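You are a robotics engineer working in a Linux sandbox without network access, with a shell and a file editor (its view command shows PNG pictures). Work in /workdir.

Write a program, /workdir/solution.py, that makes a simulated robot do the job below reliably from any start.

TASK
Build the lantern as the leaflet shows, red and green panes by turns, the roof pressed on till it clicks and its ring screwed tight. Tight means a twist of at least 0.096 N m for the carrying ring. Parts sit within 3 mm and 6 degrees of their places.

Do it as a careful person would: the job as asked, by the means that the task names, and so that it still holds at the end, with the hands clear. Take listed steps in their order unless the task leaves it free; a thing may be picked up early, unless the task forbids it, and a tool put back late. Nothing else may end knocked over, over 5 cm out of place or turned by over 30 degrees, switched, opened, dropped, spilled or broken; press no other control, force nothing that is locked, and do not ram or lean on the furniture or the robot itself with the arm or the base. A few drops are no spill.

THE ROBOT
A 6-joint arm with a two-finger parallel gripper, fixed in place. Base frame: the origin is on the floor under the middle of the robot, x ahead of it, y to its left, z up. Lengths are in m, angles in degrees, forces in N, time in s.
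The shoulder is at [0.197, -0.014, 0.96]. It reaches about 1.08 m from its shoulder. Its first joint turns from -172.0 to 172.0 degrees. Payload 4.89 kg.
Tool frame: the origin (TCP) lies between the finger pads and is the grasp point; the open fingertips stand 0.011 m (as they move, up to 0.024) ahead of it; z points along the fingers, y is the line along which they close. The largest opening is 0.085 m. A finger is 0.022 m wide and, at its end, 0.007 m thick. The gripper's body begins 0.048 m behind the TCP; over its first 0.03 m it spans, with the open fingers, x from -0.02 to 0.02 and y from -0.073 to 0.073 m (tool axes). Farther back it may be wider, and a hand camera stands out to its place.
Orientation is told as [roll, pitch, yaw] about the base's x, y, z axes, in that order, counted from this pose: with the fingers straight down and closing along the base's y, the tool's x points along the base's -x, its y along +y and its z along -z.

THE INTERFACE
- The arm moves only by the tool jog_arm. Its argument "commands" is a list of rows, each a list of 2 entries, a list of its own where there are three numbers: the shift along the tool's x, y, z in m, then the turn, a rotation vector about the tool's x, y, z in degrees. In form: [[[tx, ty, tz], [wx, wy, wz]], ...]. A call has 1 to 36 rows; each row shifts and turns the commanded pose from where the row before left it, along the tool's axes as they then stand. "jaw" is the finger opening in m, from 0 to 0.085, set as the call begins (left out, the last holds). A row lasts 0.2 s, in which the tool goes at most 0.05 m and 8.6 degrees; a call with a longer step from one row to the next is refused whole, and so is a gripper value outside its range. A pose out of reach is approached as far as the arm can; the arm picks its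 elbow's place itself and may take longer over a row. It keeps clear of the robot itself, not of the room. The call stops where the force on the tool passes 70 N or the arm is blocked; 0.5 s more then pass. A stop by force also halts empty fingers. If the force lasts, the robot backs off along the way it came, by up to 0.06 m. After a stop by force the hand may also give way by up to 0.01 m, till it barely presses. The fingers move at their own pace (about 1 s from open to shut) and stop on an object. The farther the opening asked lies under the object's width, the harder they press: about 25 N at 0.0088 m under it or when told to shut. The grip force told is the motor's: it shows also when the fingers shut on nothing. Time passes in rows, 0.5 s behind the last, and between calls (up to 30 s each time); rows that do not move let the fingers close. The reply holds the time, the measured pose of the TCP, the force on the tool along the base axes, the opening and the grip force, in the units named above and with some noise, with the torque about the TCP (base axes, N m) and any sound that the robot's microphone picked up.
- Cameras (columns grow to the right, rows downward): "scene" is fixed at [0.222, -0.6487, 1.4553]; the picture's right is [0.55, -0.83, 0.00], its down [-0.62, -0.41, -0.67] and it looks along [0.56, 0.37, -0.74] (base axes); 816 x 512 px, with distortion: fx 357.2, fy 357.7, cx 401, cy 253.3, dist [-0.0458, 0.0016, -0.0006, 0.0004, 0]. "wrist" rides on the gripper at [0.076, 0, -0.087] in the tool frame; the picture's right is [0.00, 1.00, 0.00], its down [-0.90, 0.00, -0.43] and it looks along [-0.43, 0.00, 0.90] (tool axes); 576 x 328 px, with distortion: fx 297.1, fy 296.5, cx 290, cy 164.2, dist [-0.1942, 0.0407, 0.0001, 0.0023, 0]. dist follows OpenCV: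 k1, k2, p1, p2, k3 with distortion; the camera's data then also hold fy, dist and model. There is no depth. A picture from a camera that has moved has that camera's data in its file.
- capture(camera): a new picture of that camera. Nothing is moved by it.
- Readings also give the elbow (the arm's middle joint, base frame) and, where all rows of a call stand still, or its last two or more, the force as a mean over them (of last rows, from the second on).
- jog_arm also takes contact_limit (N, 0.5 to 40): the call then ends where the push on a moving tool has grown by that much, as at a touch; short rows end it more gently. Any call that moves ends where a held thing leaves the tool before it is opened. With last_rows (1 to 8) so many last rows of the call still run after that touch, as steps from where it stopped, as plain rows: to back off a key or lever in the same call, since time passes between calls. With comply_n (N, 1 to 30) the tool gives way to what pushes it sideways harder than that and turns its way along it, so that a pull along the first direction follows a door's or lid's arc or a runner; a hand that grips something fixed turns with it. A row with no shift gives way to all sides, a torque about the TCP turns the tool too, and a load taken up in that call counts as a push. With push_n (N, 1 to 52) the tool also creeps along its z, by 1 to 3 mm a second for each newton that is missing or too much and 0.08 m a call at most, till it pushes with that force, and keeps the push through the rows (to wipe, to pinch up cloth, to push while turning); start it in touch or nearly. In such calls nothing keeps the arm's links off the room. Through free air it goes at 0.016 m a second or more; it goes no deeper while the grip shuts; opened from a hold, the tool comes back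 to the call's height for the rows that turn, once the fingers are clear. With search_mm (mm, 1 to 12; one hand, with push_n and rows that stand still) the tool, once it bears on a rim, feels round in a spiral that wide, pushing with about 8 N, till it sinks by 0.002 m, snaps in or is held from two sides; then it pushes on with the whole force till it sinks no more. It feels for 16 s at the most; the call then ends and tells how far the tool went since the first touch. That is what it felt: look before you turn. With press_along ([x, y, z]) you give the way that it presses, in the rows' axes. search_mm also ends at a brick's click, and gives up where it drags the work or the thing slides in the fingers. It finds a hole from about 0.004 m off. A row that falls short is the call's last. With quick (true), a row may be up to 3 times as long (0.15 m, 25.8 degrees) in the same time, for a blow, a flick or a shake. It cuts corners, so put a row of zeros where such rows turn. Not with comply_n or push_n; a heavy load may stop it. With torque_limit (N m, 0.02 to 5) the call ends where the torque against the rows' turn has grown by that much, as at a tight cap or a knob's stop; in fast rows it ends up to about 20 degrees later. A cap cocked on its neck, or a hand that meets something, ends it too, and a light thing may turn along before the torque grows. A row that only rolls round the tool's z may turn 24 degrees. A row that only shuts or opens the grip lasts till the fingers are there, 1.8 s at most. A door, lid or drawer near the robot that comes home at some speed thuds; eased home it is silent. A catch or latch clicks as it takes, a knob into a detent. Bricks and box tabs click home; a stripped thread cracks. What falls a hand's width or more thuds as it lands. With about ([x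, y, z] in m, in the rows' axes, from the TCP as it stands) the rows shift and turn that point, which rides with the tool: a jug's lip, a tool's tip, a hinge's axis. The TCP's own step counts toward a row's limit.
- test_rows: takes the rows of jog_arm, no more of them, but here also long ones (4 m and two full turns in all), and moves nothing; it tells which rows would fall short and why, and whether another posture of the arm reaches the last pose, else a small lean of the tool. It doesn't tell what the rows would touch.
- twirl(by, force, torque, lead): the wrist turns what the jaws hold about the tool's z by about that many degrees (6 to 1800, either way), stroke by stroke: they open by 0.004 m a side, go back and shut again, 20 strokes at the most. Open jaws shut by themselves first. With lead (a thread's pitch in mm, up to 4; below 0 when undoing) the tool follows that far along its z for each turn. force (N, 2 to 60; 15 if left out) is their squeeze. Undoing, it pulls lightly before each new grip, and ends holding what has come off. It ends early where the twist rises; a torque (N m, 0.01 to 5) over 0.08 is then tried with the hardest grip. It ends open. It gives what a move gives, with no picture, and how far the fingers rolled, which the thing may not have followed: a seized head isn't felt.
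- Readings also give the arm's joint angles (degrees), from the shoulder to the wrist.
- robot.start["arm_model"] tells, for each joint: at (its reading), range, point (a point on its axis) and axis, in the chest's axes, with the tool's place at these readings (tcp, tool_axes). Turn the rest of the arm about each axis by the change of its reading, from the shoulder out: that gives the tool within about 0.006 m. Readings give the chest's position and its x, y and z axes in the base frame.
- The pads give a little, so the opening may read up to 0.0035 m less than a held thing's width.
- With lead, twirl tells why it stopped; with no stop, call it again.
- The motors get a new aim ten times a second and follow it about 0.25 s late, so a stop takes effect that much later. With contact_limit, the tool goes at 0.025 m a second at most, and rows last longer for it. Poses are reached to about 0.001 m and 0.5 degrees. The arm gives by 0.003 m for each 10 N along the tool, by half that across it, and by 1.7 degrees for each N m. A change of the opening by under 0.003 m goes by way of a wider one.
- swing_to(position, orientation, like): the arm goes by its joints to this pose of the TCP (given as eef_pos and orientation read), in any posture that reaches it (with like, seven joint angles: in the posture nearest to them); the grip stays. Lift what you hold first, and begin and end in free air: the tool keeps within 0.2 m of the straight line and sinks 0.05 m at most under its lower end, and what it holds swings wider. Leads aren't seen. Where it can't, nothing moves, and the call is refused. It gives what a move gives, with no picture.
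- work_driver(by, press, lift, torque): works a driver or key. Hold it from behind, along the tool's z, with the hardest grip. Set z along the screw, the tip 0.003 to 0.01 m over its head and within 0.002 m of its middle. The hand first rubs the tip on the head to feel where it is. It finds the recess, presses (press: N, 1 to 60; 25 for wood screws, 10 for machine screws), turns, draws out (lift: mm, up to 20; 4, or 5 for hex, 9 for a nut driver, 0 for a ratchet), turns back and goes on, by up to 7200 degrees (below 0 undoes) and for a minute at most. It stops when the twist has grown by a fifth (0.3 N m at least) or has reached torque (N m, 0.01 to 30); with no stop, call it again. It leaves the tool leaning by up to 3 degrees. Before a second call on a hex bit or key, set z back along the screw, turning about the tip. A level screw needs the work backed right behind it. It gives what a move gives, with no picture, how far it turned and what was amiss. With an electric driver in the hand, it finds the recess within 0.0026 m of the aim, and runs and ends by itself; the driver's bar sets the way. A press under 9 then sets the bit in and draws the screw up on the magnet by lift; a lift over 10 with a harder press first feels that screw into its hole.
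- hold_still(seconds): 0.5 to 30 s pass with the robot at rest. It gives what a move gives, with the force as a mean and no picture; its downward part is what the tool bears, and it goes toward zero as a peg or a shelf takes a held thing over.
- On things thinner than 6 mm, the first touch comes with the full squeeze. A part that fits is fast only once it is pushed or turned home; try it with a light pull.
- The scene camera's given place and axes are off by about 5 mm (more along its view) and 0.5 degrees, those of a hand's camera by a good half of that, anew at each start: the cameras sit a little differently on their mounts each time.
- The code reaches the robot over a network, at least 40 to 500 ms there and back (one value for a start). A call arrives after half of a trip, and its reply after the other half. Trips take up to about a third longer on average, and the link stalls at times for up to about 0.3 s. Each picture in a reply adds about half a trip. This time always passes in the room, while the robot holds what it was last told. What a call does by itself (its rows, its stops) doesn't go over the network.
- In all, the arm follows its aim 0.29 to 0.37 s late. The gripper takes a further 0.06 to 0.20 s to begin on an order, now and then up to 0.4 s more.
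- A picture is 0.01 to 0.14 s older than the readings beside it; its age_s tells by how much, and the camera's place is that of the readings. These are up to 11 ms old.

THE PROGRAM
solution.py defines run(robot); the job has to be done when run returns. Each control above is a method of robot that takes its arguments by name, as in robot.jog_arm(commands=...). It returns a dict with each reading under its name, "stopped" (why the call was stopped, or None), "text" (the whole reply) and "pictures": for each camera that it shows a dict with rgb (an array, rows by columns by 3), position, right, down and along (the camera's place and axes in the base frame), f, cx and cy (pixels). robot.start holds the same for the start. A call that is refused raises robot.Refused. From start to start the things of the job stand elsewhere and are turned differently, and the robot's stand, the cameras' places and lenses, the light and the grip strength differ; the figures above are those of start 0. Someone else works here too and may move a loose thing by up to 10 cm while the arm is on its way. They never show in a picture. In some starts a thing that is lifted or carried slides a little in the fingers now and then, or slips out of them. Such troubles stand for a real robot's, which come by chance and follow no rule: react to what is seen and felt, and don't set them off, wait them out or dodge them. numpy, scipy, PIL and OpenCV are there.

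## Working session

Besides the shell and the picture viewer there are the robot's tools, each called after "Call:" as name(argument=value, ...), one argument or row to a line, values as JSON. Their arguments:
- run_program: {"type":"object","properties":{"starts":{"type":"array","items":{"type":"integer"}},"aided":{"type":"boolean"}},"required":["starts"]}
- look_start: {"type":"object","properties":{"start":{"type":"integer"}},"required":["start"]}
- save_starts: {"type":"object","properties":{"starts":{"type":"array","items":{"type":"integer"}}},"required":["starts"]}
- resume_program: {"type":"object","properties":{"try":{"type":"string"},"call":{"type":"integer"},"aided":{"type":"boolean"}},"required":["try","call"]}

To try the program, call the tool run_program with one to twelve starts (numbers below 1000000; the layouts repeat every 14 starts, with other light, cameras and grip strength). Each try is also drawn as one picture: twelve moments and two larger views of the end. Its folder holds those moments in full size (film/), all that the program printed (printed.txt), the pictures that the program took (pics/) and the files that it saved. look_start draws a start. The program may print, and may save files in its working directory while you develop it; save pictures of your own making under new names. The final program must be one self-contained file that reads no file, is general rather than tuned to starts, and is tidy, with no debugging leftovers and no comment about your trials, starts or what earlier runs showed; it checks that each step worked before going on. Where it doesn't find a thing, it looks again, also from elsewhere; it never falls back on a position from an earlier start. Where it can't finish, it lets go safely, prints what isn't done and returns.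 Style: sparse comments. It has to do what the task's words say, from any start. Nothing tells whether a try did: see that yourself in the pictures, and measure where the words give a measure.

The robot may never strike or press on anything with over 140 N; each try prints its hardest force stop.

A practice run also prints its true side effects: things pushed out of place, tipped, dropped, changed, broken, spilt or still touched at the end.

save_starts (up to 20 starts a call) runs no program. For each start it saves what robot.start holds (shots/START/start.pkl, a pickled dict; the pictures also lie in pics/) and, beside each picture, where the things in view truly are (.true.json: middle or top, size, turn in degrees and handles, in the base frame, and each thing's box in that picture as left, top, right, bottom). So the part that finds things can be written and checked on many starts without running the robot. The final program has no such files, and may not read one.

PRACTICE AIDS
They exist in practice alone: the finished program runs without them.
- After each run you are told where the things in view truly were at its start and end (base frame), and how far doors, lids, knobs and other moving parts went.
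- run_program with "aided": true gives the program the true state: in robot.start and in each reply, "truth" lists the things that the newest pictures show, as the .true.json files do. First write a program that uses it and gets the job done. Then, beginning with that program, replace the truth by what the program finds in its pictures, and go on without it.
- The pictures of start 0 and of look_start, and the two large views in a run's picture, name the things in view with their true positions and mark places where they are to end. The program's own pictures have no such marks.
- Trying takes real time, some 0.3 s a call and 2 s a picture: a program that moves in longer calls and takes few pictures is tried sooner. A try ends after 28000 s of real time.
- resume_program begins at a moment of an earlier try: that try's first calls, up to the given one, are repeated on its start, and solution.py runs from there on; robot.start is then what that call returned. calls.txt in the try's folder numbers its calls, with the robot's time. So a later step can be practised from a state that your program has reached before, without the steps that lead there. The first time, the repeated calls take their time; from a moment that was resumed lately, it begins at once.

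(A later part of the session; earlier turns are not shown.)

View /workdir/v/m0.png

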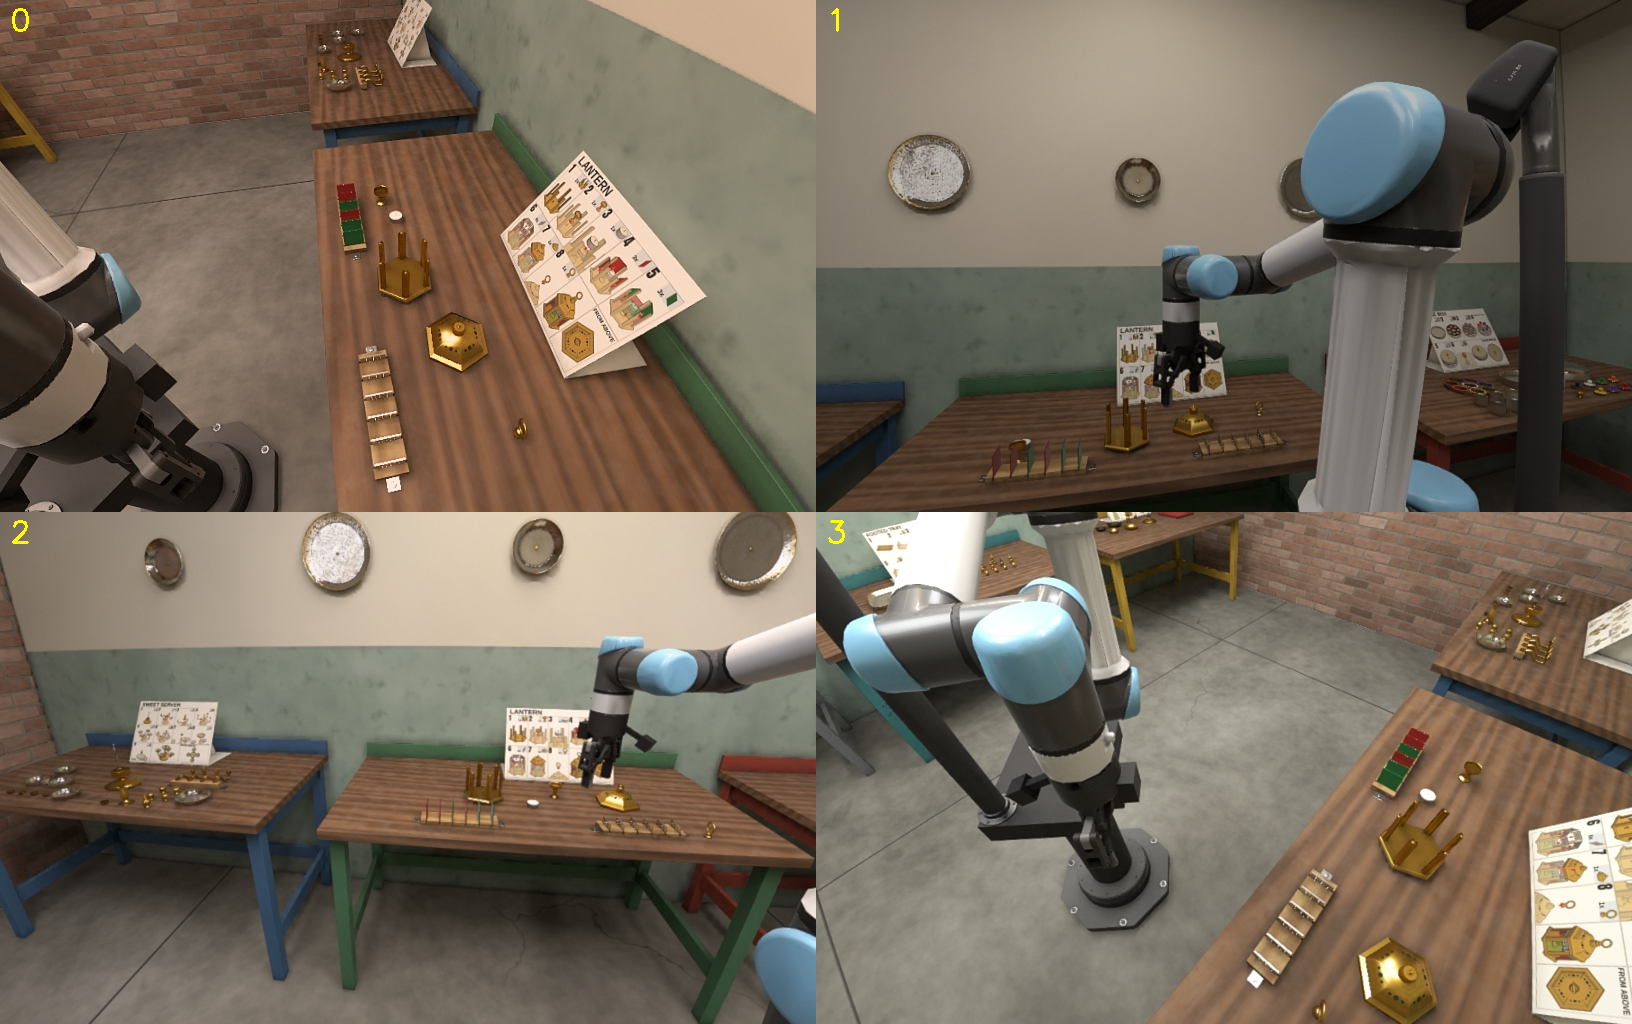

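View /workdir/v/leaf.png

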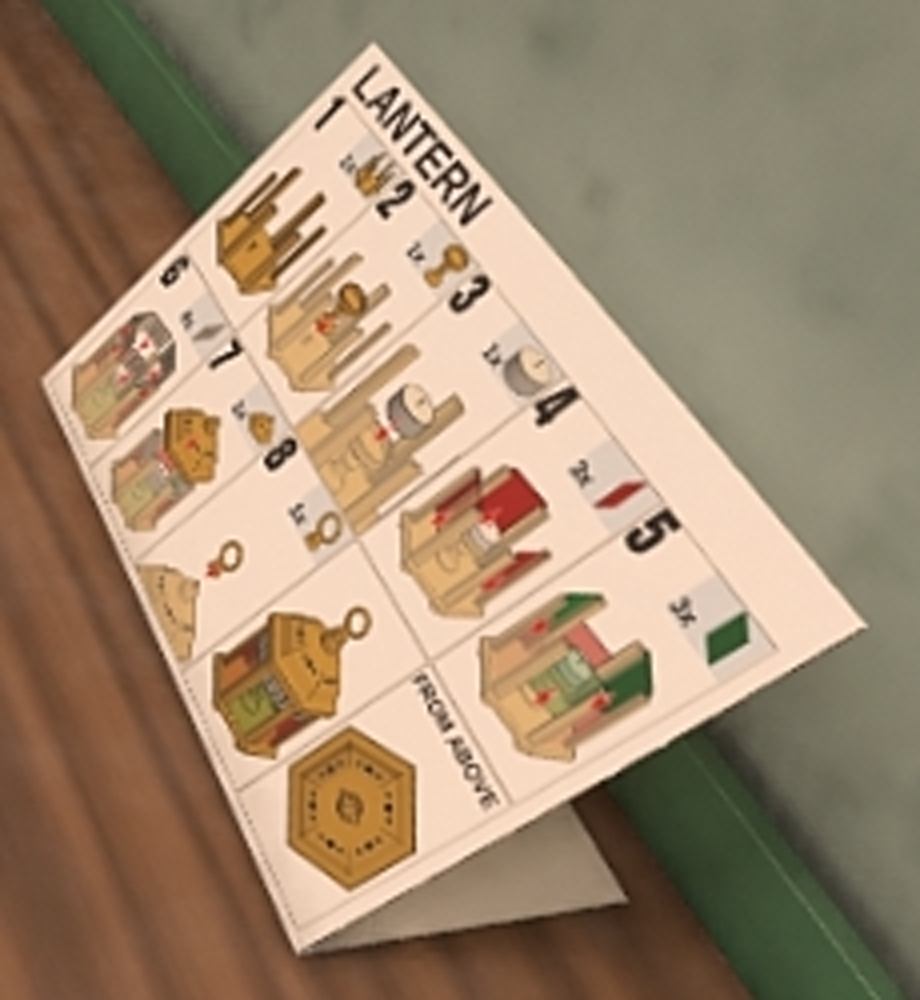

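View /workdir/v/parts.png

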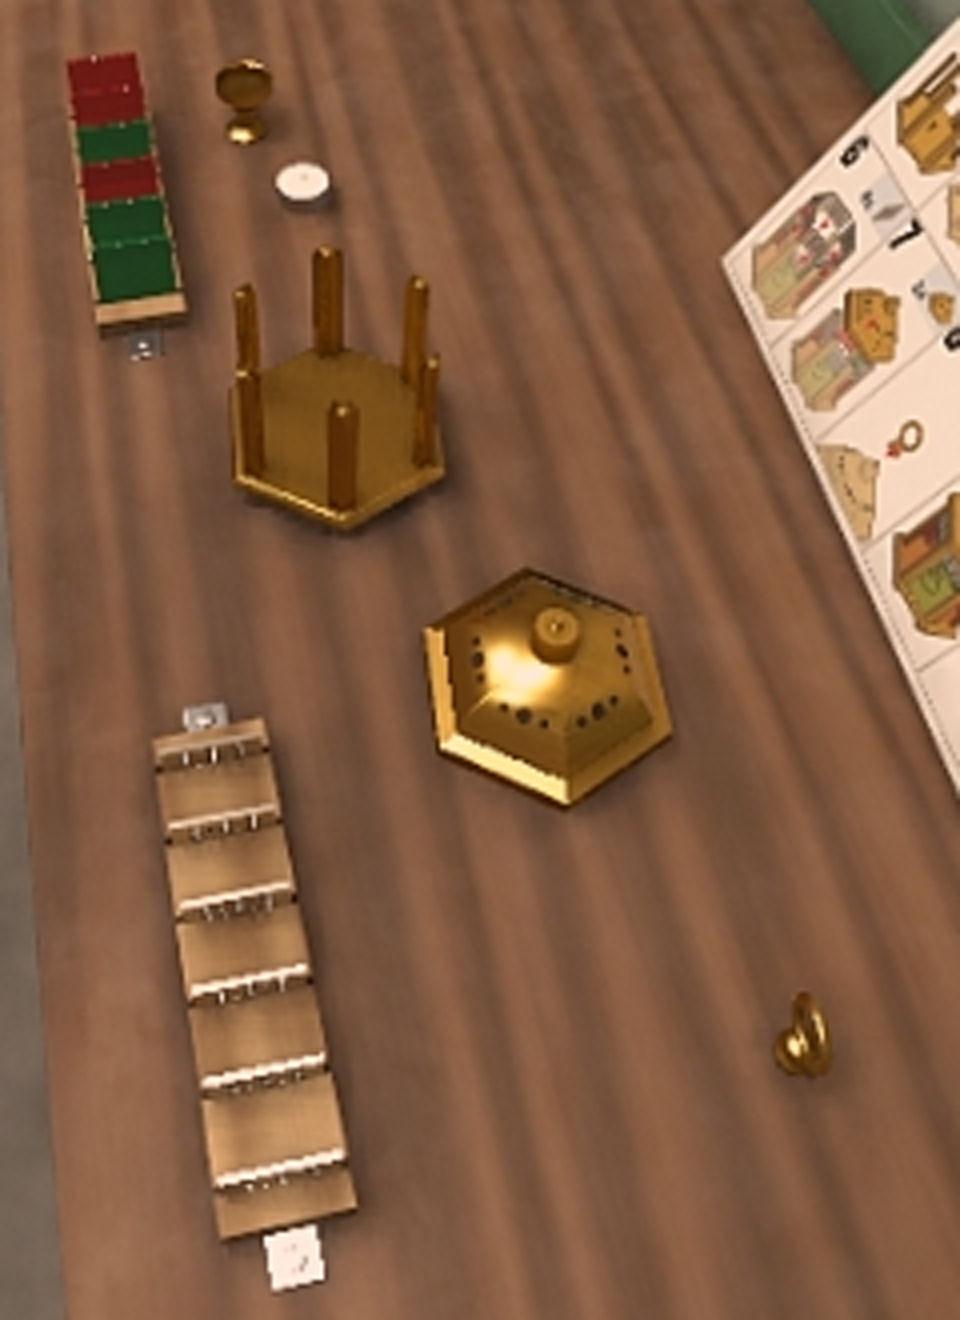

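View /workdir/v/m4.png

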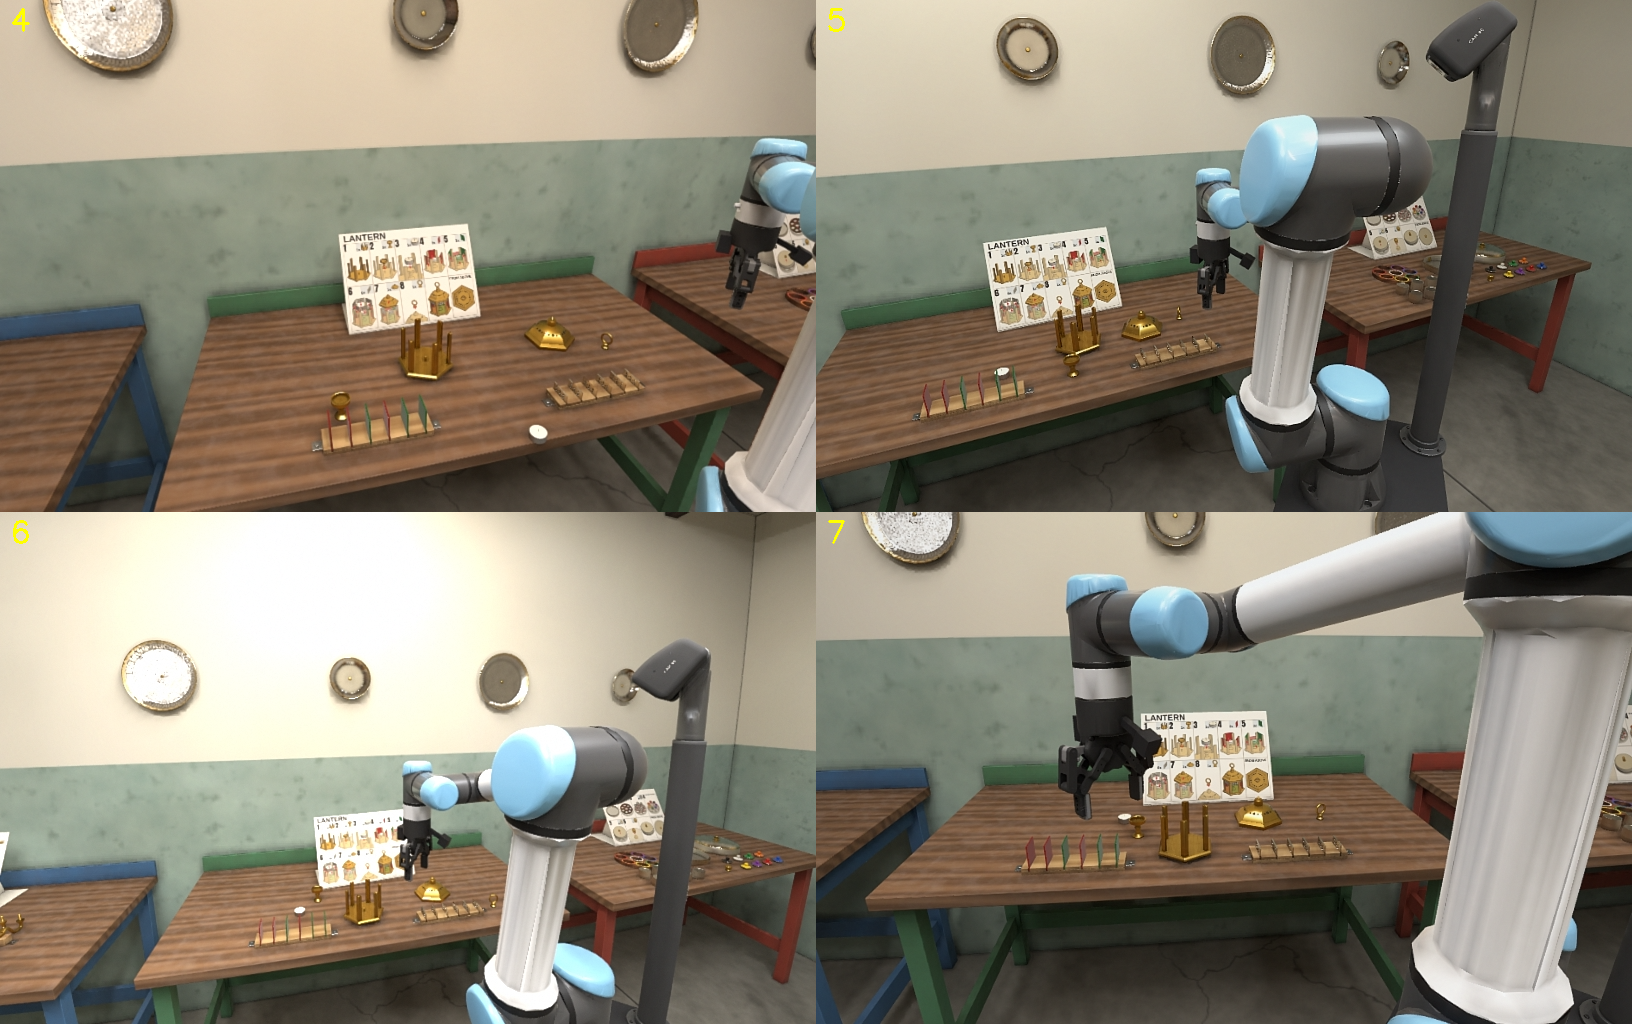

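View /workdir/v/m8.png

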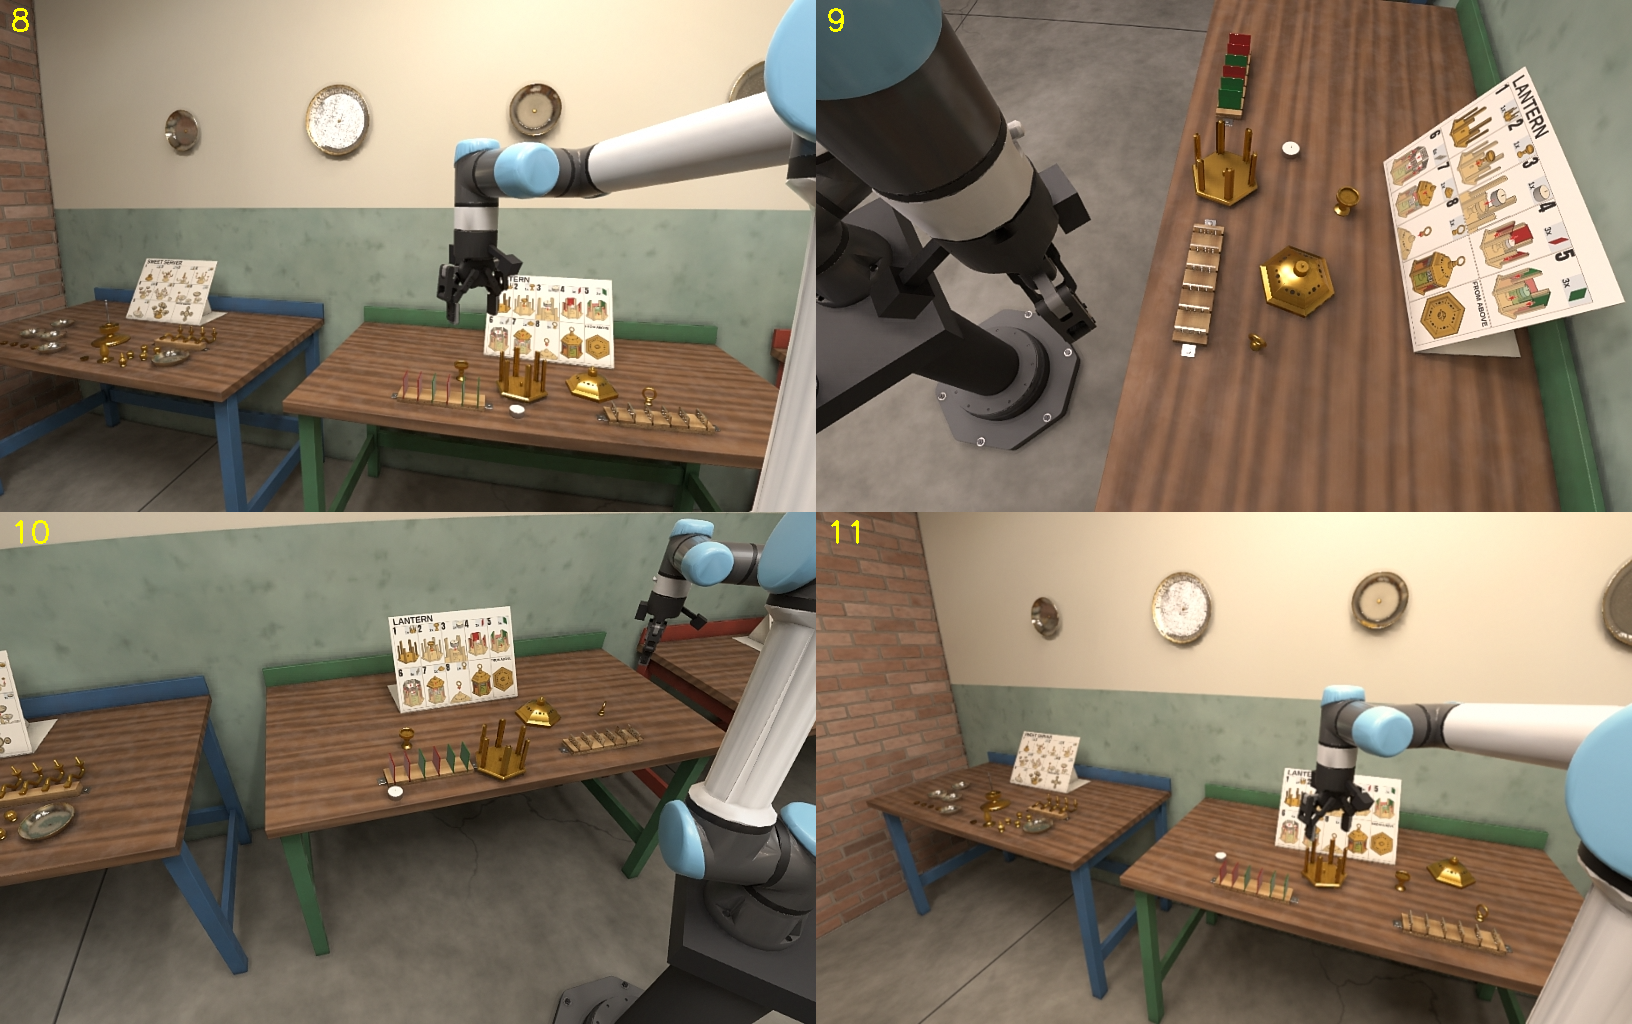

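```bash
cd /workdir; grep -l ring shots/*/pics/*.true.json; python3 -c "
import json
for s in range(14):
  for c in ('scene','wrist'):
    t=json.load(open(f'/workdir/shots/{s}/pics/000_{c}.true.json'))
    print(s,c,[k for k in t if k not in('things','time_s')],''.join(o['name'][0] for o in t['things'] if 'pane' in o['name']),[o for o in t['things'] if not any(w in o['name'] for w in ('pane','band','lantern base','lantern roof','cup','tea'))])
"
```

```text
0 scene [] rrgrgg []
0 wrist [] rrgrgg []
1 scene [] rrgrgg []
1 wrist [] rrgrgg []
2 scene [] rrgrgg []
2 wrist [] rrgrgg []
3 scene [] rrgrgg []
3 wrist [] rrgrgg []
4 scene [] rrgrgg []
4 wrist [] rrgrgg []
5 scene [] rrgrgg []
5 wrist [] rrgrgg []
6 scene [] rrgrgg []
6 wrist [] rrgrgg []
7 scene [] rrgrgg []
7 wrist [] rrgrgg []
8 scene [] rrgrgg []
8 wrist [] rrgrgg []
9 scene [] rrgrgg []
9 wrist [] rrgrgg []
10 scene [] rrgrgg []
10 wrist [] rrgrgg []
11 scene [] rrgrgg []
11 wrist [] rrgrgg []
12 scene [] rrgrgg []
12 wrist [] rrgrgg []
13 scene [] rrgrgg []
13 wrist [] rrgrgg []
```

```bash
cd /workdir; mkdir -p dev; cat > dev/lib0.py <<'EOF'
import numpy as np, cv2, pickle, time
from scipy.spatial.transform import Rotation as Rot
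R0=np.diag([-1.,1.,-1.])
def ori(rpy): return Rot.from_euler('xyz',rpy,degrees=True).as_matrix()@R0
def down(yaw,tilt=0):
    return Rot.from_euler('z',yaw,degrees=True).as_matrix()@R0@Rot.from_euler('y',tilt,degrees=True).as_matrix()
class Arm:
    def __init__(s,robot):
        s.r=robot; s.log=[]; s.take(robot.start); s.n=0
    def take(s,rep):
        s.rep=rep; s.p=np.array(rep['eef_pos'],float); s.R=ori(rep['orientation'])
        if rep.get('truth'): s.truth=rep['truth']
        return rep
    def rows(s,way,step=0.04,turn=8.0):
        p,R=s.p,s.R; out=[]
        for q,Q in way:
            q=np.array(q,float); Q=R if Q is None else Q
            w=Rot.from_matrix(R.T@Q).as_rotvec()
            n=max(1,int(np.ceil(max(np.linalg.norm(q-p)/step,np.degrees(np.linalg.norm(w))/turn))))
            for i in range(n):
                Ri=R@Rot.from_rotvec(w*i/n).as_matrix()
                out.append([(Ri.T@(q-p)/n).tolist(),np.degrees(w/n).tolist()])
            p,R=q,Q
        return out
    def go(s,p,R=None,step=0.04,turn=8.0,still=0,**kw):
        rows=s.rows([(p,R)],step,turn)+[[[0,0,0],[0,0,0]]]*still
        for k in range(0,len(rows),36):
            rep=s.take(s.r.jog_arm(commands=rows[k:k+36],**kw))
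            if rep['stopped']: print('STOP',rep['stopped']); break
        return rep
    def jaw(s,w,n=1):
        return s.take(s.r.jog_arm(commands=[[[0,0,0],[0,0,0]]]*n,jaw=w))
    def snap(s,tag,cam='wrist'):
        rep=s.r.capture(camera=cam)
        if 'eef_pos' in rep: s.take(rep)
        pic=rep['pictures'][cam]
        d=dict(pic); d.update(tag=tag,p=s.p,R=s.R,rep={k:v for k,v in s.rep.items() if k!='pictures'})
        pickle.dump(d,open(f'snap_{s.n:03d}_{tag}.pkl','wb')); s.n+=1
        return d
    def find(s,name):
        return [t for t in s.truth if t['name']==name]
    def say(s,tag=''):
        r=s.rep
        print(tag,'t',r['time'],'p',r['eef_pos'],'o',r['orientation'],'F',r['ft_force'],'T',r['wrist_torque'],'w',r['gripper_width'],'g',r['grasp_force'],'stop',r['stopped'],{k:v for k,v in r.items() if k not in('time','eef_pos','orientation','ft_force','wrist_torque','gripper_width','grasp_force','stopped','text','pictures','truth','joint angles','elbow','chest position','chest axes')})
CAM=np.array([0.076,0,-0.087]); AX=np.array([-0.429,0,0.9033])
def view(target,dist,yaw,elev):
    """tool pose with camera looking at target; elev = angle of view from vertical"""
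    R=down(yaw,25.4-elev)
    return np.array(target)-R@(AX*dist+CAM),R
EOF
cat > dev/e1.py <<'EOF'
def run(robot):
    a=Arm(robot)
    T=robot.start['truth']
    if isinstance(T,dict): print(T.keys())
    print(type(T),str(T)[:300])
    g=lambda n:[np.array(t['centre']) for t in T if t['name']==n]
    base=g('lantern base')[0]; roof=g('lantern roof')[0]; cup=g('candle cup')[0]; tea=g('tea light')[0]
    a.go([0.5,-0.35,1.1],down(0)); print(a.rep['text'], a.rep['pictures'].keys())
    a.go([0.55,-0.3,1.1],down(-45)); a.say(); a.snap('over'); print(a.rep['text'], a.rep.keys())
    p,R=view([0.93,-0.6,0.88],0.3,-45,65); print(p); a.go(p,R); a.say(); a.snap('leaf')
    a.go([0.6,-0.35,1.05],down(-45)); 
    def v(t,d,yaw,el,tag):
        p,R=view(t,d,yaw,el); 
        if p[2]<0.875: print('low',tag,p); p[2]=0.875
        a.go(p,R); a.say(tag); print(p.round(4)); a.snap(tag)
    b=base.copy(); b[2]=0.80
    v(b,0.22,-45,0,'base')
    v(b,0.22,-45,25.4,'base')
    v(b,0.22,-45,45,'base')
    v(b,0.22,-90,25.4,'base')
    v(b,0.22,0,25.4,'base')
    v(b,0.22,45,25.4,'base')
    v(b,0.22,-135,25.4,'base')
    for k in range(6):
        an=np.radians(-113+30+60*k); q=base+0.06*np.array([np.cos(an),np.sin(an),0]); q[2]=0.85
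        v(q,0.125,-45,10,'post')
    a.go([0.6,-0.45,1.0],down(-45));
    v(roof,0.2,-45,0,'roof'); v(roof,0.2,-45,25.4,'roof'); v(roof,0.2,-45,50,'roof')
    r=roof.copy(); r[2]=0.81; v(r,0.14,-45,10,'rooftop')
    v([0.45,-0.68,0.76],0.25,-45,25.4,'ring')
    v([0.39,-0.49,0.76],0.25,-45,25.4,'bands')
    v([0.39,-0.49,0.76],0.22,45,25.4,'bands')
    a.go([0.6,-0.3,1.0],down(-45));
    v([0.77,-0.105,0.78],0.25,-45,25.4,'panes')
    v([0.77,-0.105,0.78],0.22,45,25.4,'panes')
    v(cup,0.2,-45,25.4,'cup')
    v(cup,0.2,-45,5,'cup')
    v(tea,0.2,-45,25.4,'tea')
    a.jaw(0.0); a.say(); a.snap('shut')
    a.jaw(0.02); a.say(); a.snap('j20')
    a.jaw(0.05); a.say(); a.snap('j50')
EOF
cat dev/lib0.py dev/e1.py > solution.py
```

```text
(no output)
```

Call:
run_program(
  starts=[0],
  aided=true,
)

```text
start 0: the program ran to its end; ended at 75 s after 64 calls; force stops 0; side effects: none; picture: runs/002_start0/film.png
truly, at the start (base frame, m): lantern base middle [0.681, -0.349, 0.795], turned -113.0 degrees; red glass pane middle [0.841, -0.035, 0.779], turned -45.0 degrees; red glass pane middle [0.813, -0.064, 0.779], turned -45.0 degrees; green glass pane middle [0.785, -0.092, 0.779], turned -45.0 degrees; red glass pane middle [0.757, -0.12, 0.779], turned -45.0 degrees; green glass pane middle [0.728, -0.148, 0.779], turned -45.0 degrees; green glass pane middle [0.7, -0.177, 0.779], turned -45.0 degrees; pierced band middle [0.46, -0.417, 0.762], turned -45.0 degrees; pierced band middle [0.431, -0.445, 0.762], turned -45.0 degrees; pierced band middle [0.403, -0.474, 0.762], turned -45.0 degrees; pierced band middle [0.375, -0.502, 0.762], turned -45.0 degrees; pierced band middle [0.346, -0.53, 0.762], turned -45.0 degrees; pierced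 band middle [0.318, -0.559, 0.762], turned -45.0 degrees; candle cup middle [0.898, -0.125, 0.765], turned -2.0 degrees; tea light middle [0.859, -0.205, 0.748], turned -41.0 degrees; lantern roof middle [0.6, -0.54, 0.777], turned 127.0 degrees
truly, at the end (base frame, m): lantern base middle [0.681, -0.349, 0.795], turned -113.0 degrees; red glass pane middle [0.841, -0.035, 0.779], turned -45.0 degrees; red glass pane middle [0.813, -0.064, 0.779], turned -45.0 degrees; green glass pane middle [0.785, -0.092, 0.779], turned -45.0 degrees; red glass pane middle [0.757, -0.12, 0.779], turned -45.0 degrees; green glass pane middle [0.728, -0.148, 0.779], turned -45.0 degrees; green glass pane middle [0.7, -0.177, 0.779], turned -45.0 degrees; pierced band middle [0.46, -0.417, 0.762], turned -45.0 degrees; pierced band middle [0.431, -0.445, 0.762], turned -45.0 degrees; pierced band middle [0.403, -0.474, 0.762], turned -45.0 degrees; pierced band middle [0.375, -0.502, 0.762], turned -45.0 degrees; pierced band middle [0.346, -0.53, 0.762], turned -45.0 degrees; pierced band middle [0.318, -0.559, 0.762], turned -45.0 degrees; candle cup middle [0.898, -0.125, 0.765], turned -2.0 degrees; tea light middle [0.859, -0.205, 0.748], turned -41.0 degrees; lantern roof middle [0.6, -0.54, 0.777], turned 127.0 degrees
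 0.8988]
bands t 50.5 p [0.3707, -0.4659, 0.8993] o [0.0, -0.1, -45.4] F [0.4, -0.1, -0.2] T [0.0, 0.03, 0.01] w 0.0852 g 0.0 stop None {"joints allow a turn about the tool's z of": [200.0, -150.0]}
[ 0.3679 -0.4679  0.8988]
low bands [ 0.37700338 -0.50299662  0.871726  ]
bands t 53.8 p [0.3759, -0.5024, 0.8765] o [0.3, 0.0, 45.1] F [-0.4, 0.2, 0.0] T [0.03, 0.03, -0.01] w 0.0852 g 0.0 stop None {"joints allow a turn about the tool's z of": [290.0, -60.0]}
[ 0.377 -0.503  0.875]
panes t 59.3 p [0.7483, -0.0824, 0.9201] o [0.4, 0.2, -45.1] F [0.0, 0.1, -0.3] T [-0.03, -0.02, -0.02] w 0.0852 g 0.0 stop None {"joints allow a turn about the tool's z of": [140.0, -200.0]}
[ 0.7479 -0.0829  0.9188]
panes t 62.5 p [0.7563, -0.1177, 0.8924] o [-0.2, 0.1, 45.2] F [0.8, -0.3, -0.8] T [0.0, 0.02, -0.01] w 0.0852 g 0.2 stop None {"joints allow a turn about the tool's z of": [240.0, -110.0]}
[ 0.757  -0.118   0.8917]
low cup [ 0.89107035 -0.11807035  0.85866   ]
cup t 65.8 p [0.89, -0.1175, 0.8751] o [0.0, 0.2, -45.1] F [-0.5, 0.1, -0.4] T [0.0, 0.0, -0.02] w 0.0852 g 0.0 stop None {"joints allow a turn about the tool's z of": [140.0, -200.0]}
[ 0.8911 -0.1181  0.875 ]
low cup [ 0.91459006 -0.14159006  0.85620184]
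cup t 67.7 p [0.9067, -0.1359, 0.8747] o [0.2, 14.2, -45.0] F [-0.4, -0.3, 0.4] T [0.0, -0.04, -0.01] w 0.0852 g 0.1 stop None {'out of reach, approached as far as the arm can': 'row 3 (row 3: joint 3 at its end (1 is at the shoulder); short by 0.01 m and 6.0 degrees)', "joints allow a turn about the tool's z of": [150.0, -200.0]}
[ 0.9146 -0.1416  0.875 ]
low tea [ 0.85207035 -0.19807035  0.84166   ]
tea t 69.3 p [0.8514, -0.1975, 0.875] o [0.1, 0.2, -45.0] F [-0.7, 0.8, -0.5] T [0.04, 0.01, -0.02] w 0.0852 g 0.0 stop None {"joints allow a turn about the tool's z of": [150.0, -190.0]}
[ 0.8521 -0.1981  0.875 ]
 t 71.7 p [0.8515, -0.1973, 0.8753] o [0.0, 0.1, -45.0] F [0.4, 0.8, 0.2] T [-0.05, 0.02, 0.03] w 0.0 g 19.3 stop None {'mean force': [-0.04, -0.1, -0.01], "joints allow a turn about the tool's z of": [150.0, -190.0]}
 t 73.2 p [0.8515, -0.1974, 0.8753] o [0.0, 0.1, -45.0] F [-0.5, -0.3, 0.3] T [0.02, 0.02, -0.02] w 0.0202 g 0.1 stop None {'mean force': [-0.07, -0.12, 0.02], "joints allow a turn about the tool's z of": [150.0, -190.0]}
 t 74.6 p [0.8515, -0.1974, 0.8753] o [0.0, 0.1, -45.0] F [-0.1, -0.1, -1.2] T [0.0, -0.02, -0.03] w 0.05 g 0.1 stop None {'mean force': [0.15, -0.23, 0.04], "joints allow a turn about the tool's z of": [150.0, -190.0]}
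```

```bash
cd /workdir; ls runs/002_start0 runs/002_start0/pics | head -120; cut -c1-260 runs/002_start0/printed.txt | head -90; head -20 runs/002_start0/calls.txt | cut -c1-250
```

```text
runs/002_start0:
calls.txt
film
film.png
pics
printed.txt
snap_000_over.pkl
snap_001_leaf.pkl
snap_002_base.pkl
snap_003_base.pkl
snap_004_base.pkl
snap_005_base.pkl
snap_006_base.pkl
snap_007_base.pkl
snap_008_base.pkl
snap_009_post.pkl
snap_010_post.pkl
snap_011_post.pkl
snap_012_post.pkl
snap_013_post.pkl
snap_014_post.pkl
snap_015_roof.pkl
snap_016_roof.pkl
snap_017_roof.pkl
snap_018_rooftop.pkl
snap_019_ring.pkl
snap_020_bands.pkl
snap_021_bands.pkl
snap_022_panes.pkl
snap_023_panes.pkl
snap_024_cup.pkl
snap_025_cup.pkl
snap_026_tea.pkl
snap_027_shut.pkl
snap_028_j20.pkl
snap_029_j50.pkl
solution.py

runs/002_start0/pics:
000_scene.json
000_scene.png
000_wrist.json
000_wrist.png
003_wrist.json
003_wrist.png
006_wrist.json
006_wrist.png
009_wrist.json
009_wrist.png
012_wrist.json
012_wrist.png
014_wrist.json
014_wrist.png
016_wrist.json
016_wrist.png
019_wrist.json
019_wrist.png
021_wrist.json
021_wrist.png
024_wrist.json
024_wrist.png
026_wrist.json
026_wrist.png
028_wrist.json
028_wrist.png
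031_wrist.json
031_wrist.png
033_wrist.json
033_wrist.png
035_wrist.json
035_wrist.png
037_wrist.json
037_wrist.png
041_wrist.json
041_wrist.png
043_wrist.json
043_wrist.png
046_wrist.json
046_wrist.png
048_wrist.json
048_wrist.png
050_wrist.json
050_wrist.png
053_wrist.json
053_wrist.png
055_wrist.json
055_wrist.png
059_wrist.json
059_wrist.png
062_wrist.json
062_wrist.png
064_wrist.json
064_wrist.png
067_wrist.json
067_wrist.png
069_wrist.json
069_wrist.png
071_wrist.json
071_wrist.png
074_wrist.json
074_wrist.png
076_wrist.json
076_wrist.png
<class 'list'> [{'name': 'lantern base', 'centre': [0.681, -0.349, 0.795], 'size': [0.13, 0.15, 0.11], 'yaw': -113.0, 'tilt': 0, 'foot_top_z': [0.74, 0.85]}, {'name': 'red glass pane', 'centre': [0.841, -0.035, 0.779], 'size': [0.053, 0.003, 0.062], 'yaw': -45
time: 2.6
eef_pos: [0.5015, -0.349, 1.1006]
orientation: [-0.1, 0.1, 0.0]
ft_force: [0.0, -0.2, 0.1]
wrist_torque: [0.02, -0.04, -0.02]
gripper_width: 0.0852
grasp_force: 0.1
joint angles: [-52.0, 7.6, 0.0, 88.0, 95.7, 90.2, -52.0]
elbow: [0.101, -0.0442, 1.3809]
joints allow a turn about the tool's z of: [220.0, -120.0]
chest position: [-0.0001, -0.0001, 0.9599]
chest axes: [[1.0, 0.0001, 0.0], [-0.0001, 1.0, 0.0], [0.0, 0.0, 1.0]] dict_keys([])
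 t 4.6 p [0.5489, -0.3005, 1.0996] o [0.0, -0.1, -45.1] F [-0.2, 0.4, 0.1] T [-0.03, -0.03, 0.01] w 0.0852 g 0.1 stop None {"joints allow a turn about the tool's z of": [170.0, -170.0]}
time: 4.6
eef_pos: [0.5489, -0.3005, 1.0996]
orientation: [0.0, -0.1, -45.1]
ft_force: [-0.2, 0.4, 0.1]
wrist_torque: [-0.03, -0.03, 0.01]
gripper_width: 0.0852
grasp_force: 0.1
joint angles: [-45.1, 9.1, 0.0, 86.5, 95.7, 90.0, 0.1]
elbow: [0.1115, -0.0389, 1.3796]
joints allow a turn about the tool's z of: [170.0, -170.0]
chest position: [-0.0001, -0.0001, 0.9599]
chest axes: [[1.0, 0.0, 0.0], [0.0, 1.0, 0.0], [0.0, 0.0, 1.0]] dict_keys(['stopped', 'text', 'time', 'eef_pos', 'orientation', 'ft_force', 'wrist_torque', 'gripper_width', 'grasp_force', 'joint angles', 'elbow', "joints allow a turn about the tool's z of", 'c
[ 0.81835796 -0.48835796  0.98817449]
 t 7.2 p [0.818, -0.4862, 0.9898] o [0.1, -39.4, -44.9] F [0.0, 0.2, -0.7] T [0.02, -0.01, 0.02] w 0.0852 g 0.0 stop None {"joints allow a turn about the tool's z of": [170.0, -170.0]}
base t 11.3 p [0.7008, -0.3702, 0.9068] o [-0.5, 25.7, -45.2] F [-0.4, 0.8, 0.0] T [0.0, -0.04, -0.02] w 0.0852 g 0.0 stop None {"joints allow a turn about the tool's z of": [170.0, -170.0]}
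[ 0.7031 -0.3711  0.9088]
base t 13.1 p [0.6684, -0.3375, 0.9129] o [0.2, 0.1, -45.0] F [-0.4, -0.5, 0.4] T [0.02, 0.03, -0.02] w 0.0852 g 0.1 stop None {"joints allow a turn about the tool's z of": [170.0, -180.0]}
[ 0.668  -0.336   0.9117]
base t 14.5 p [0.6421, -0.3093, 0.8989] o [0.1, -19.7, -45.0] F [-1.0, -0.1, 0.0] T [-0.01, 0.02, 0.05] w 0.0852 g 0.0 stop None {"joints allow a turn about the tool's z of": [170.0, -180.0]}
[ 0.6423 -0.3103  0.8991]
base t 16.9 p [0.6802, -0.3317, 0.9117] o [0.1, -0.1, -90.0] F [0.1, -1.1, -0.3] T [0.03, 0.03, 0.02] w 0.0852 g 0.0 stop None {"joints allow a turn about the tool's z of": [120.0, -220.0]}
[ 0.681  -0.3306  0.9117]
base t 20.2 p [0.6627, -0.3482, 0.9112] o [0.0, 0.0, -0.1] F [0.3, 0.5, -0.2] T [0.01, -0.03, -0.02] w 0.0852 g 0.0 stop None {"joints allow a turn about the tool's z of": [210.0, -130.0]}
[ 0.6626 -0.349   0.9117]
base t 22.2 p [0.6678, -0.3618, 0.9118] o [0.0, -0.1, 45.0] F [-0.6, 0.3, 0.6] T [0.01, 0.02, 0.03] w 0.0852 g 0.1 stop None {"joints allow a turn about the tool's z of": [260.0, -80.0]}
[ 0.668  -0.362   0.9117]
base t 27.7 p [0.6948, -0.3357, 0.9126] o [-0.3, -0.1, -135.1] F [-0.7, 0.5, 0.3] T [0.03, 0.01, 0.02] w 0.0852 g 0.1 stop None {"joints allow a turn about the tool's z of": [70.0, -270.0]}
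[ 0.694  -0.336   0.9117]
low post [ 0.70843137 -0.42867198  0.8690403 ]
post t 30.9 p [0.708, -0.4302, 0.8748] o [0.0, 15.2, -45.1] F [-0.8, 0.3, -0.5] T [0.02, 0.01, 0.04] w 0.0852 g 0.0 stop None {"joints allow a turn about the tool's z of": [170.0, -170.0]}
[ 0.7084 -0.4287  0.875 ]
low post [ 0.7563495  -0.39256308  0.8690403 ]
post t 32.2 p [0.756, -0.3923, 0.8743] o [-0.2, 15.2, -45.1] F [-0.3, -0.2, -0.6] T [-0.04, 0.01, 0.0] w 0.0852 g 0.1 stop None {"joints allow a turn about the tool's z of": [170.0, -180.0]}
[ 0.7563 -0.3926  0.875 ]
low post [ 0.74903734 -0.33301031  0.8690403 ]
post t 33.5 p [0.7491, -0.3334, 0.8749] o [-0.1, 15.6, -45.0] F [-0.8, 1.1, 0.0] T [0.03, 0.03, -0.02] w 0.0852 g 0.1 stop None {"joints allow a turn about the tool's z of": [160.0, -180.0]}
[ 0.749 -0.333  0.875]
low post [ 0.69380705 -0.30956644  0.8690403 ]
post t 34.7 p [0.6932, -0.3094, 0.8771] o [0.1, 15.6, -45.0] F [0.1, -0.5, 0.6] T [-0.01, -0.02, -0.01] w 0.0852 g 0.0 stop None {"joints allow a turn about the tool's z of": [160.0, -180.0]}
[ 0.6938 -0.3096  0.875 ]
low post [ 0.64588892 -0.34567534  0.8690403 ]
post t 35.9 p [0.6465, -0.3462, 0.8754] o [0.3, 15.5, -45.0] F [0.2, -0.4, -0.7] T [0.01, -0.01, -0.03] w 0.0852 g 0.0 stop None {"joints allow a turn about the tool's z of": [170.0, -170.0]}
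[ 0.6459 -0.3457  0.875 ]
low post [ 0.65320108 -0.40522811  0.8690403 ]
post t 37.2 p [0.6528, -0.4053, 0.8743] o [0.1, 15.1, -45.0] F [-0.4, -0.7, -0.3] T [0.02, 0.01, 0.0] w 0.0852 g 0.1 stop None {"joints allow a turn about the tool's z of": [170.0, -170.0]}
[ 0.6532 -0.4052  0.875 ]
low roof [ 0.62214756 -0.56214756  0.86580995]
roof t 40.9 p [0.6217, -0.5632, 0.8749] o [-0.3, 25.1, -45.0] F [0.3, 0.3, 0.4] T [-0.01, 0.0, 0.04] w 0.0852 g 0.1 stop None {"joints allow a turn about the tool's z of": [180.0, -160.0]}
[ 0.6221 -0.5621  0.875 ]
low roof [ 0.59307035 -0.53307035  0.87066   ]
roof t 42.6 p [0.5926, -0.5326, 0.8749] o [0.0, 0.5, -45.0] F [-0.3, -0.2, -0.3] T [0.01, 0.03, -0.03] w 0.0852 g 0.0 stop None {"joints allow a turn about the tool's z of": [180.0, -160.0]}
[ 0.5931 -0.5331  0.875 ]
low roof [ 0.56613003 -0.50613003  0.8580795 ]
roof t 44.3 p [0.5659, -0.5067, 0.8754] o [0.1, -24.7, -45.0] F [-0.7, -0.1, -0.1] T [0.03, 0.0, -0.01] w 0.0852 g 0.0 stop None {"joints allow a turn about the tool's z of": [180.0, -160.0]}
[ 0.5661 -0.5061  0.875 ]
low rooftop [ 0.61827663 -0.55827663  0.84381217]
rooftop t 46.4 p [0.6182, -0.5579, 0.8744] o [-0.2, 15.4, -45.1] F [0.4, 0.0, 0.1] T [0.03, 0.02, 0.01] w 0.0852 g 0.2 stop None {"joints allow a turn about the tool's z of": [180.0, -160.0]}
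[ 0.6183 -0.5583  0.875 ]
ring t 48.4 p [0.4268, -0.6591, 0.8973] o [0.2, -0.1, -44.9] F [0.0, 0.9, -0.7] T [0.03, -0.01, 0.01] w 0.0852 g 0.0 stop None {"joints allow a turn about the tool's z of": [200.0, -150.0]}
[ 0.4279 -0.6579  0.8988]
bands t 50.5 p [0.3707, -0.4659, 0.8993] o [0.0, -0.1, -45.4] F [0.4, -0.1, -0.2] T [0.0, 0.03, 0.01] w 0.0852 g 0.0 stop None {"joints allow a turn about the tool's z of": [200.0, -150.0]}
[ 0.3679 -0.4679  0.8988]
low bands [ 0.37700338 -0.50299662  0.871726  ]
bands t 53.8 p [0.3759, -0.5024, 0.8765] o [0.3, 0.0, 45.1] F [-0.4, 0.2, 0.0] T [0.03, 0.03, -0.01] w 0.0852 g 0.0 stop None {"joints allow a turn about the tool's z of": [290.0, -60.0]}
[ 0.377 -0.503  0.875]
panes t 59.3 p [0.7483, -0.0824, 0.9201] o [0.4, 0.2, -45.1] F [0.0, 0.1, -0.3] T [-0.03, -0.02, -0.02] w 0.0852 g 0.0 stop None {"joints allow a turn about the tool's z of": [140.0, -200.0]}
[ 0.7479 -0.0829  0.9188]
panes t 62.5 p [0.7563, -0.1177, 0.8924] o [-0.2, 0.1, 45.2] F [0.8, -0.3, -0.8] T [0.0, 0.02, -0.01] w 0.0852 g 0.2 stop None {"joints allow a turn about the tool's z of": [240.0, -110.0]}
[ 0.757  -0.118   0.8917]
low cup [ 0.89107035 -0.11807035  0.85866   ]
cup t 65.8 p [0.89, -0.1175, 0.8751] o [0.0, 0.2, -45.1] F [-0.5, 0.1, -0.4] T [0.0, 0.0, -0.02] w 0.0852 g 0.0 stop None {"joints allow a turn about the tool's z of": [140.0, -200.0]}
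[ 0.8911 -0.1181  0.875 ]
low cup [ 0.91459006 -0.14159006  0.85620184]
cup t 67.7 p [0.9067, -0.1359, 0.8747] o [0.2, 14.2, -45.0] F [-0.4, -0.3, 0.4] T [0.0, -0.04, -0.01] w 0.0852 g 0.1 stop None {'out of reach, approached as far as the arm can': 'row 3 (row 3: joint 3 at its end (1 is at the shoulder); short by 0.01 m and 6.0 
[ 0.9146 -0.1416  0.875 ]
low tea [ 0.85207035 -0.19807035  0.84166   ]
1 2.6 s jog_arm
2 4.6 s jog_arm
3 4.6 s capture
4 7.2 s jog_arm
5 7.3 s capture
6 9.5 s jog_arm
7 11.3 s jog_arm
8 11.4 s capture
9 13.1 s jog_arm
10 13.2 s capture
11 14.5 s jog_arm
12 14.8 s capture
13 16.9 s jog_arm
14 17.0 s capture
15 20.2 s jog_arm
16 20.3 s capture
17 22.2 s jog_arm
18 22.3 s capture
19 27.7 s jog_arm
20 27.8 s capture
```

```bash
cd /workdir; cat > dev/mont.py <<'EOF'
import sys,glob,pickle,cv2,numpy as np
def mont(files,out,cols=2,sc=1.5):
    ims=[]
    for f in files:
        if f.endswith('pkl'): im=pickle.load(open(f,'rb'))['rgb'][:,:,::-1].copy()
        else: im=cv2.imread(f)
        im=cv2.resize(im,None,fx=sc,fy=sc,interpolation=cv2.INTER_CUBIC)
        cv2.putText(im,f.split('/')[-1][:-4],(5,15),0,0.5,(0,255,255),1)
        ims.append(im)
    while len(ims)%cols: ims.append(ims[0]*0)
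    cv2.imwrite(out,np.vstack([np.hstack(ims[i:i+cols]) for i in range(0,len(ims),cols)]))
if __name__=='__main__':
    run=sys.argv[1]; ids=[int(x) for x in sys.argv[2].split(',')]
    fs=[glob.glob(f'runs/{run}*/snap_{i:03d}_*')[0] for i in ids]
    mont(fs,sys.argv[3],int(sys.argv[4]) if len(sys.argv)>4 else 2,float(sys.argv[5]) if len(sys.argv)>5 else 1.5)
EOF
python3 dev/mont.py 002 1 v/a.png 1 2.6; python3 dev/mont.py 002 0,2,3,4 v/b.png;  python3 dev/mont.py 002 9,10,12,13 v/c.png
```

```text
(no output)
```

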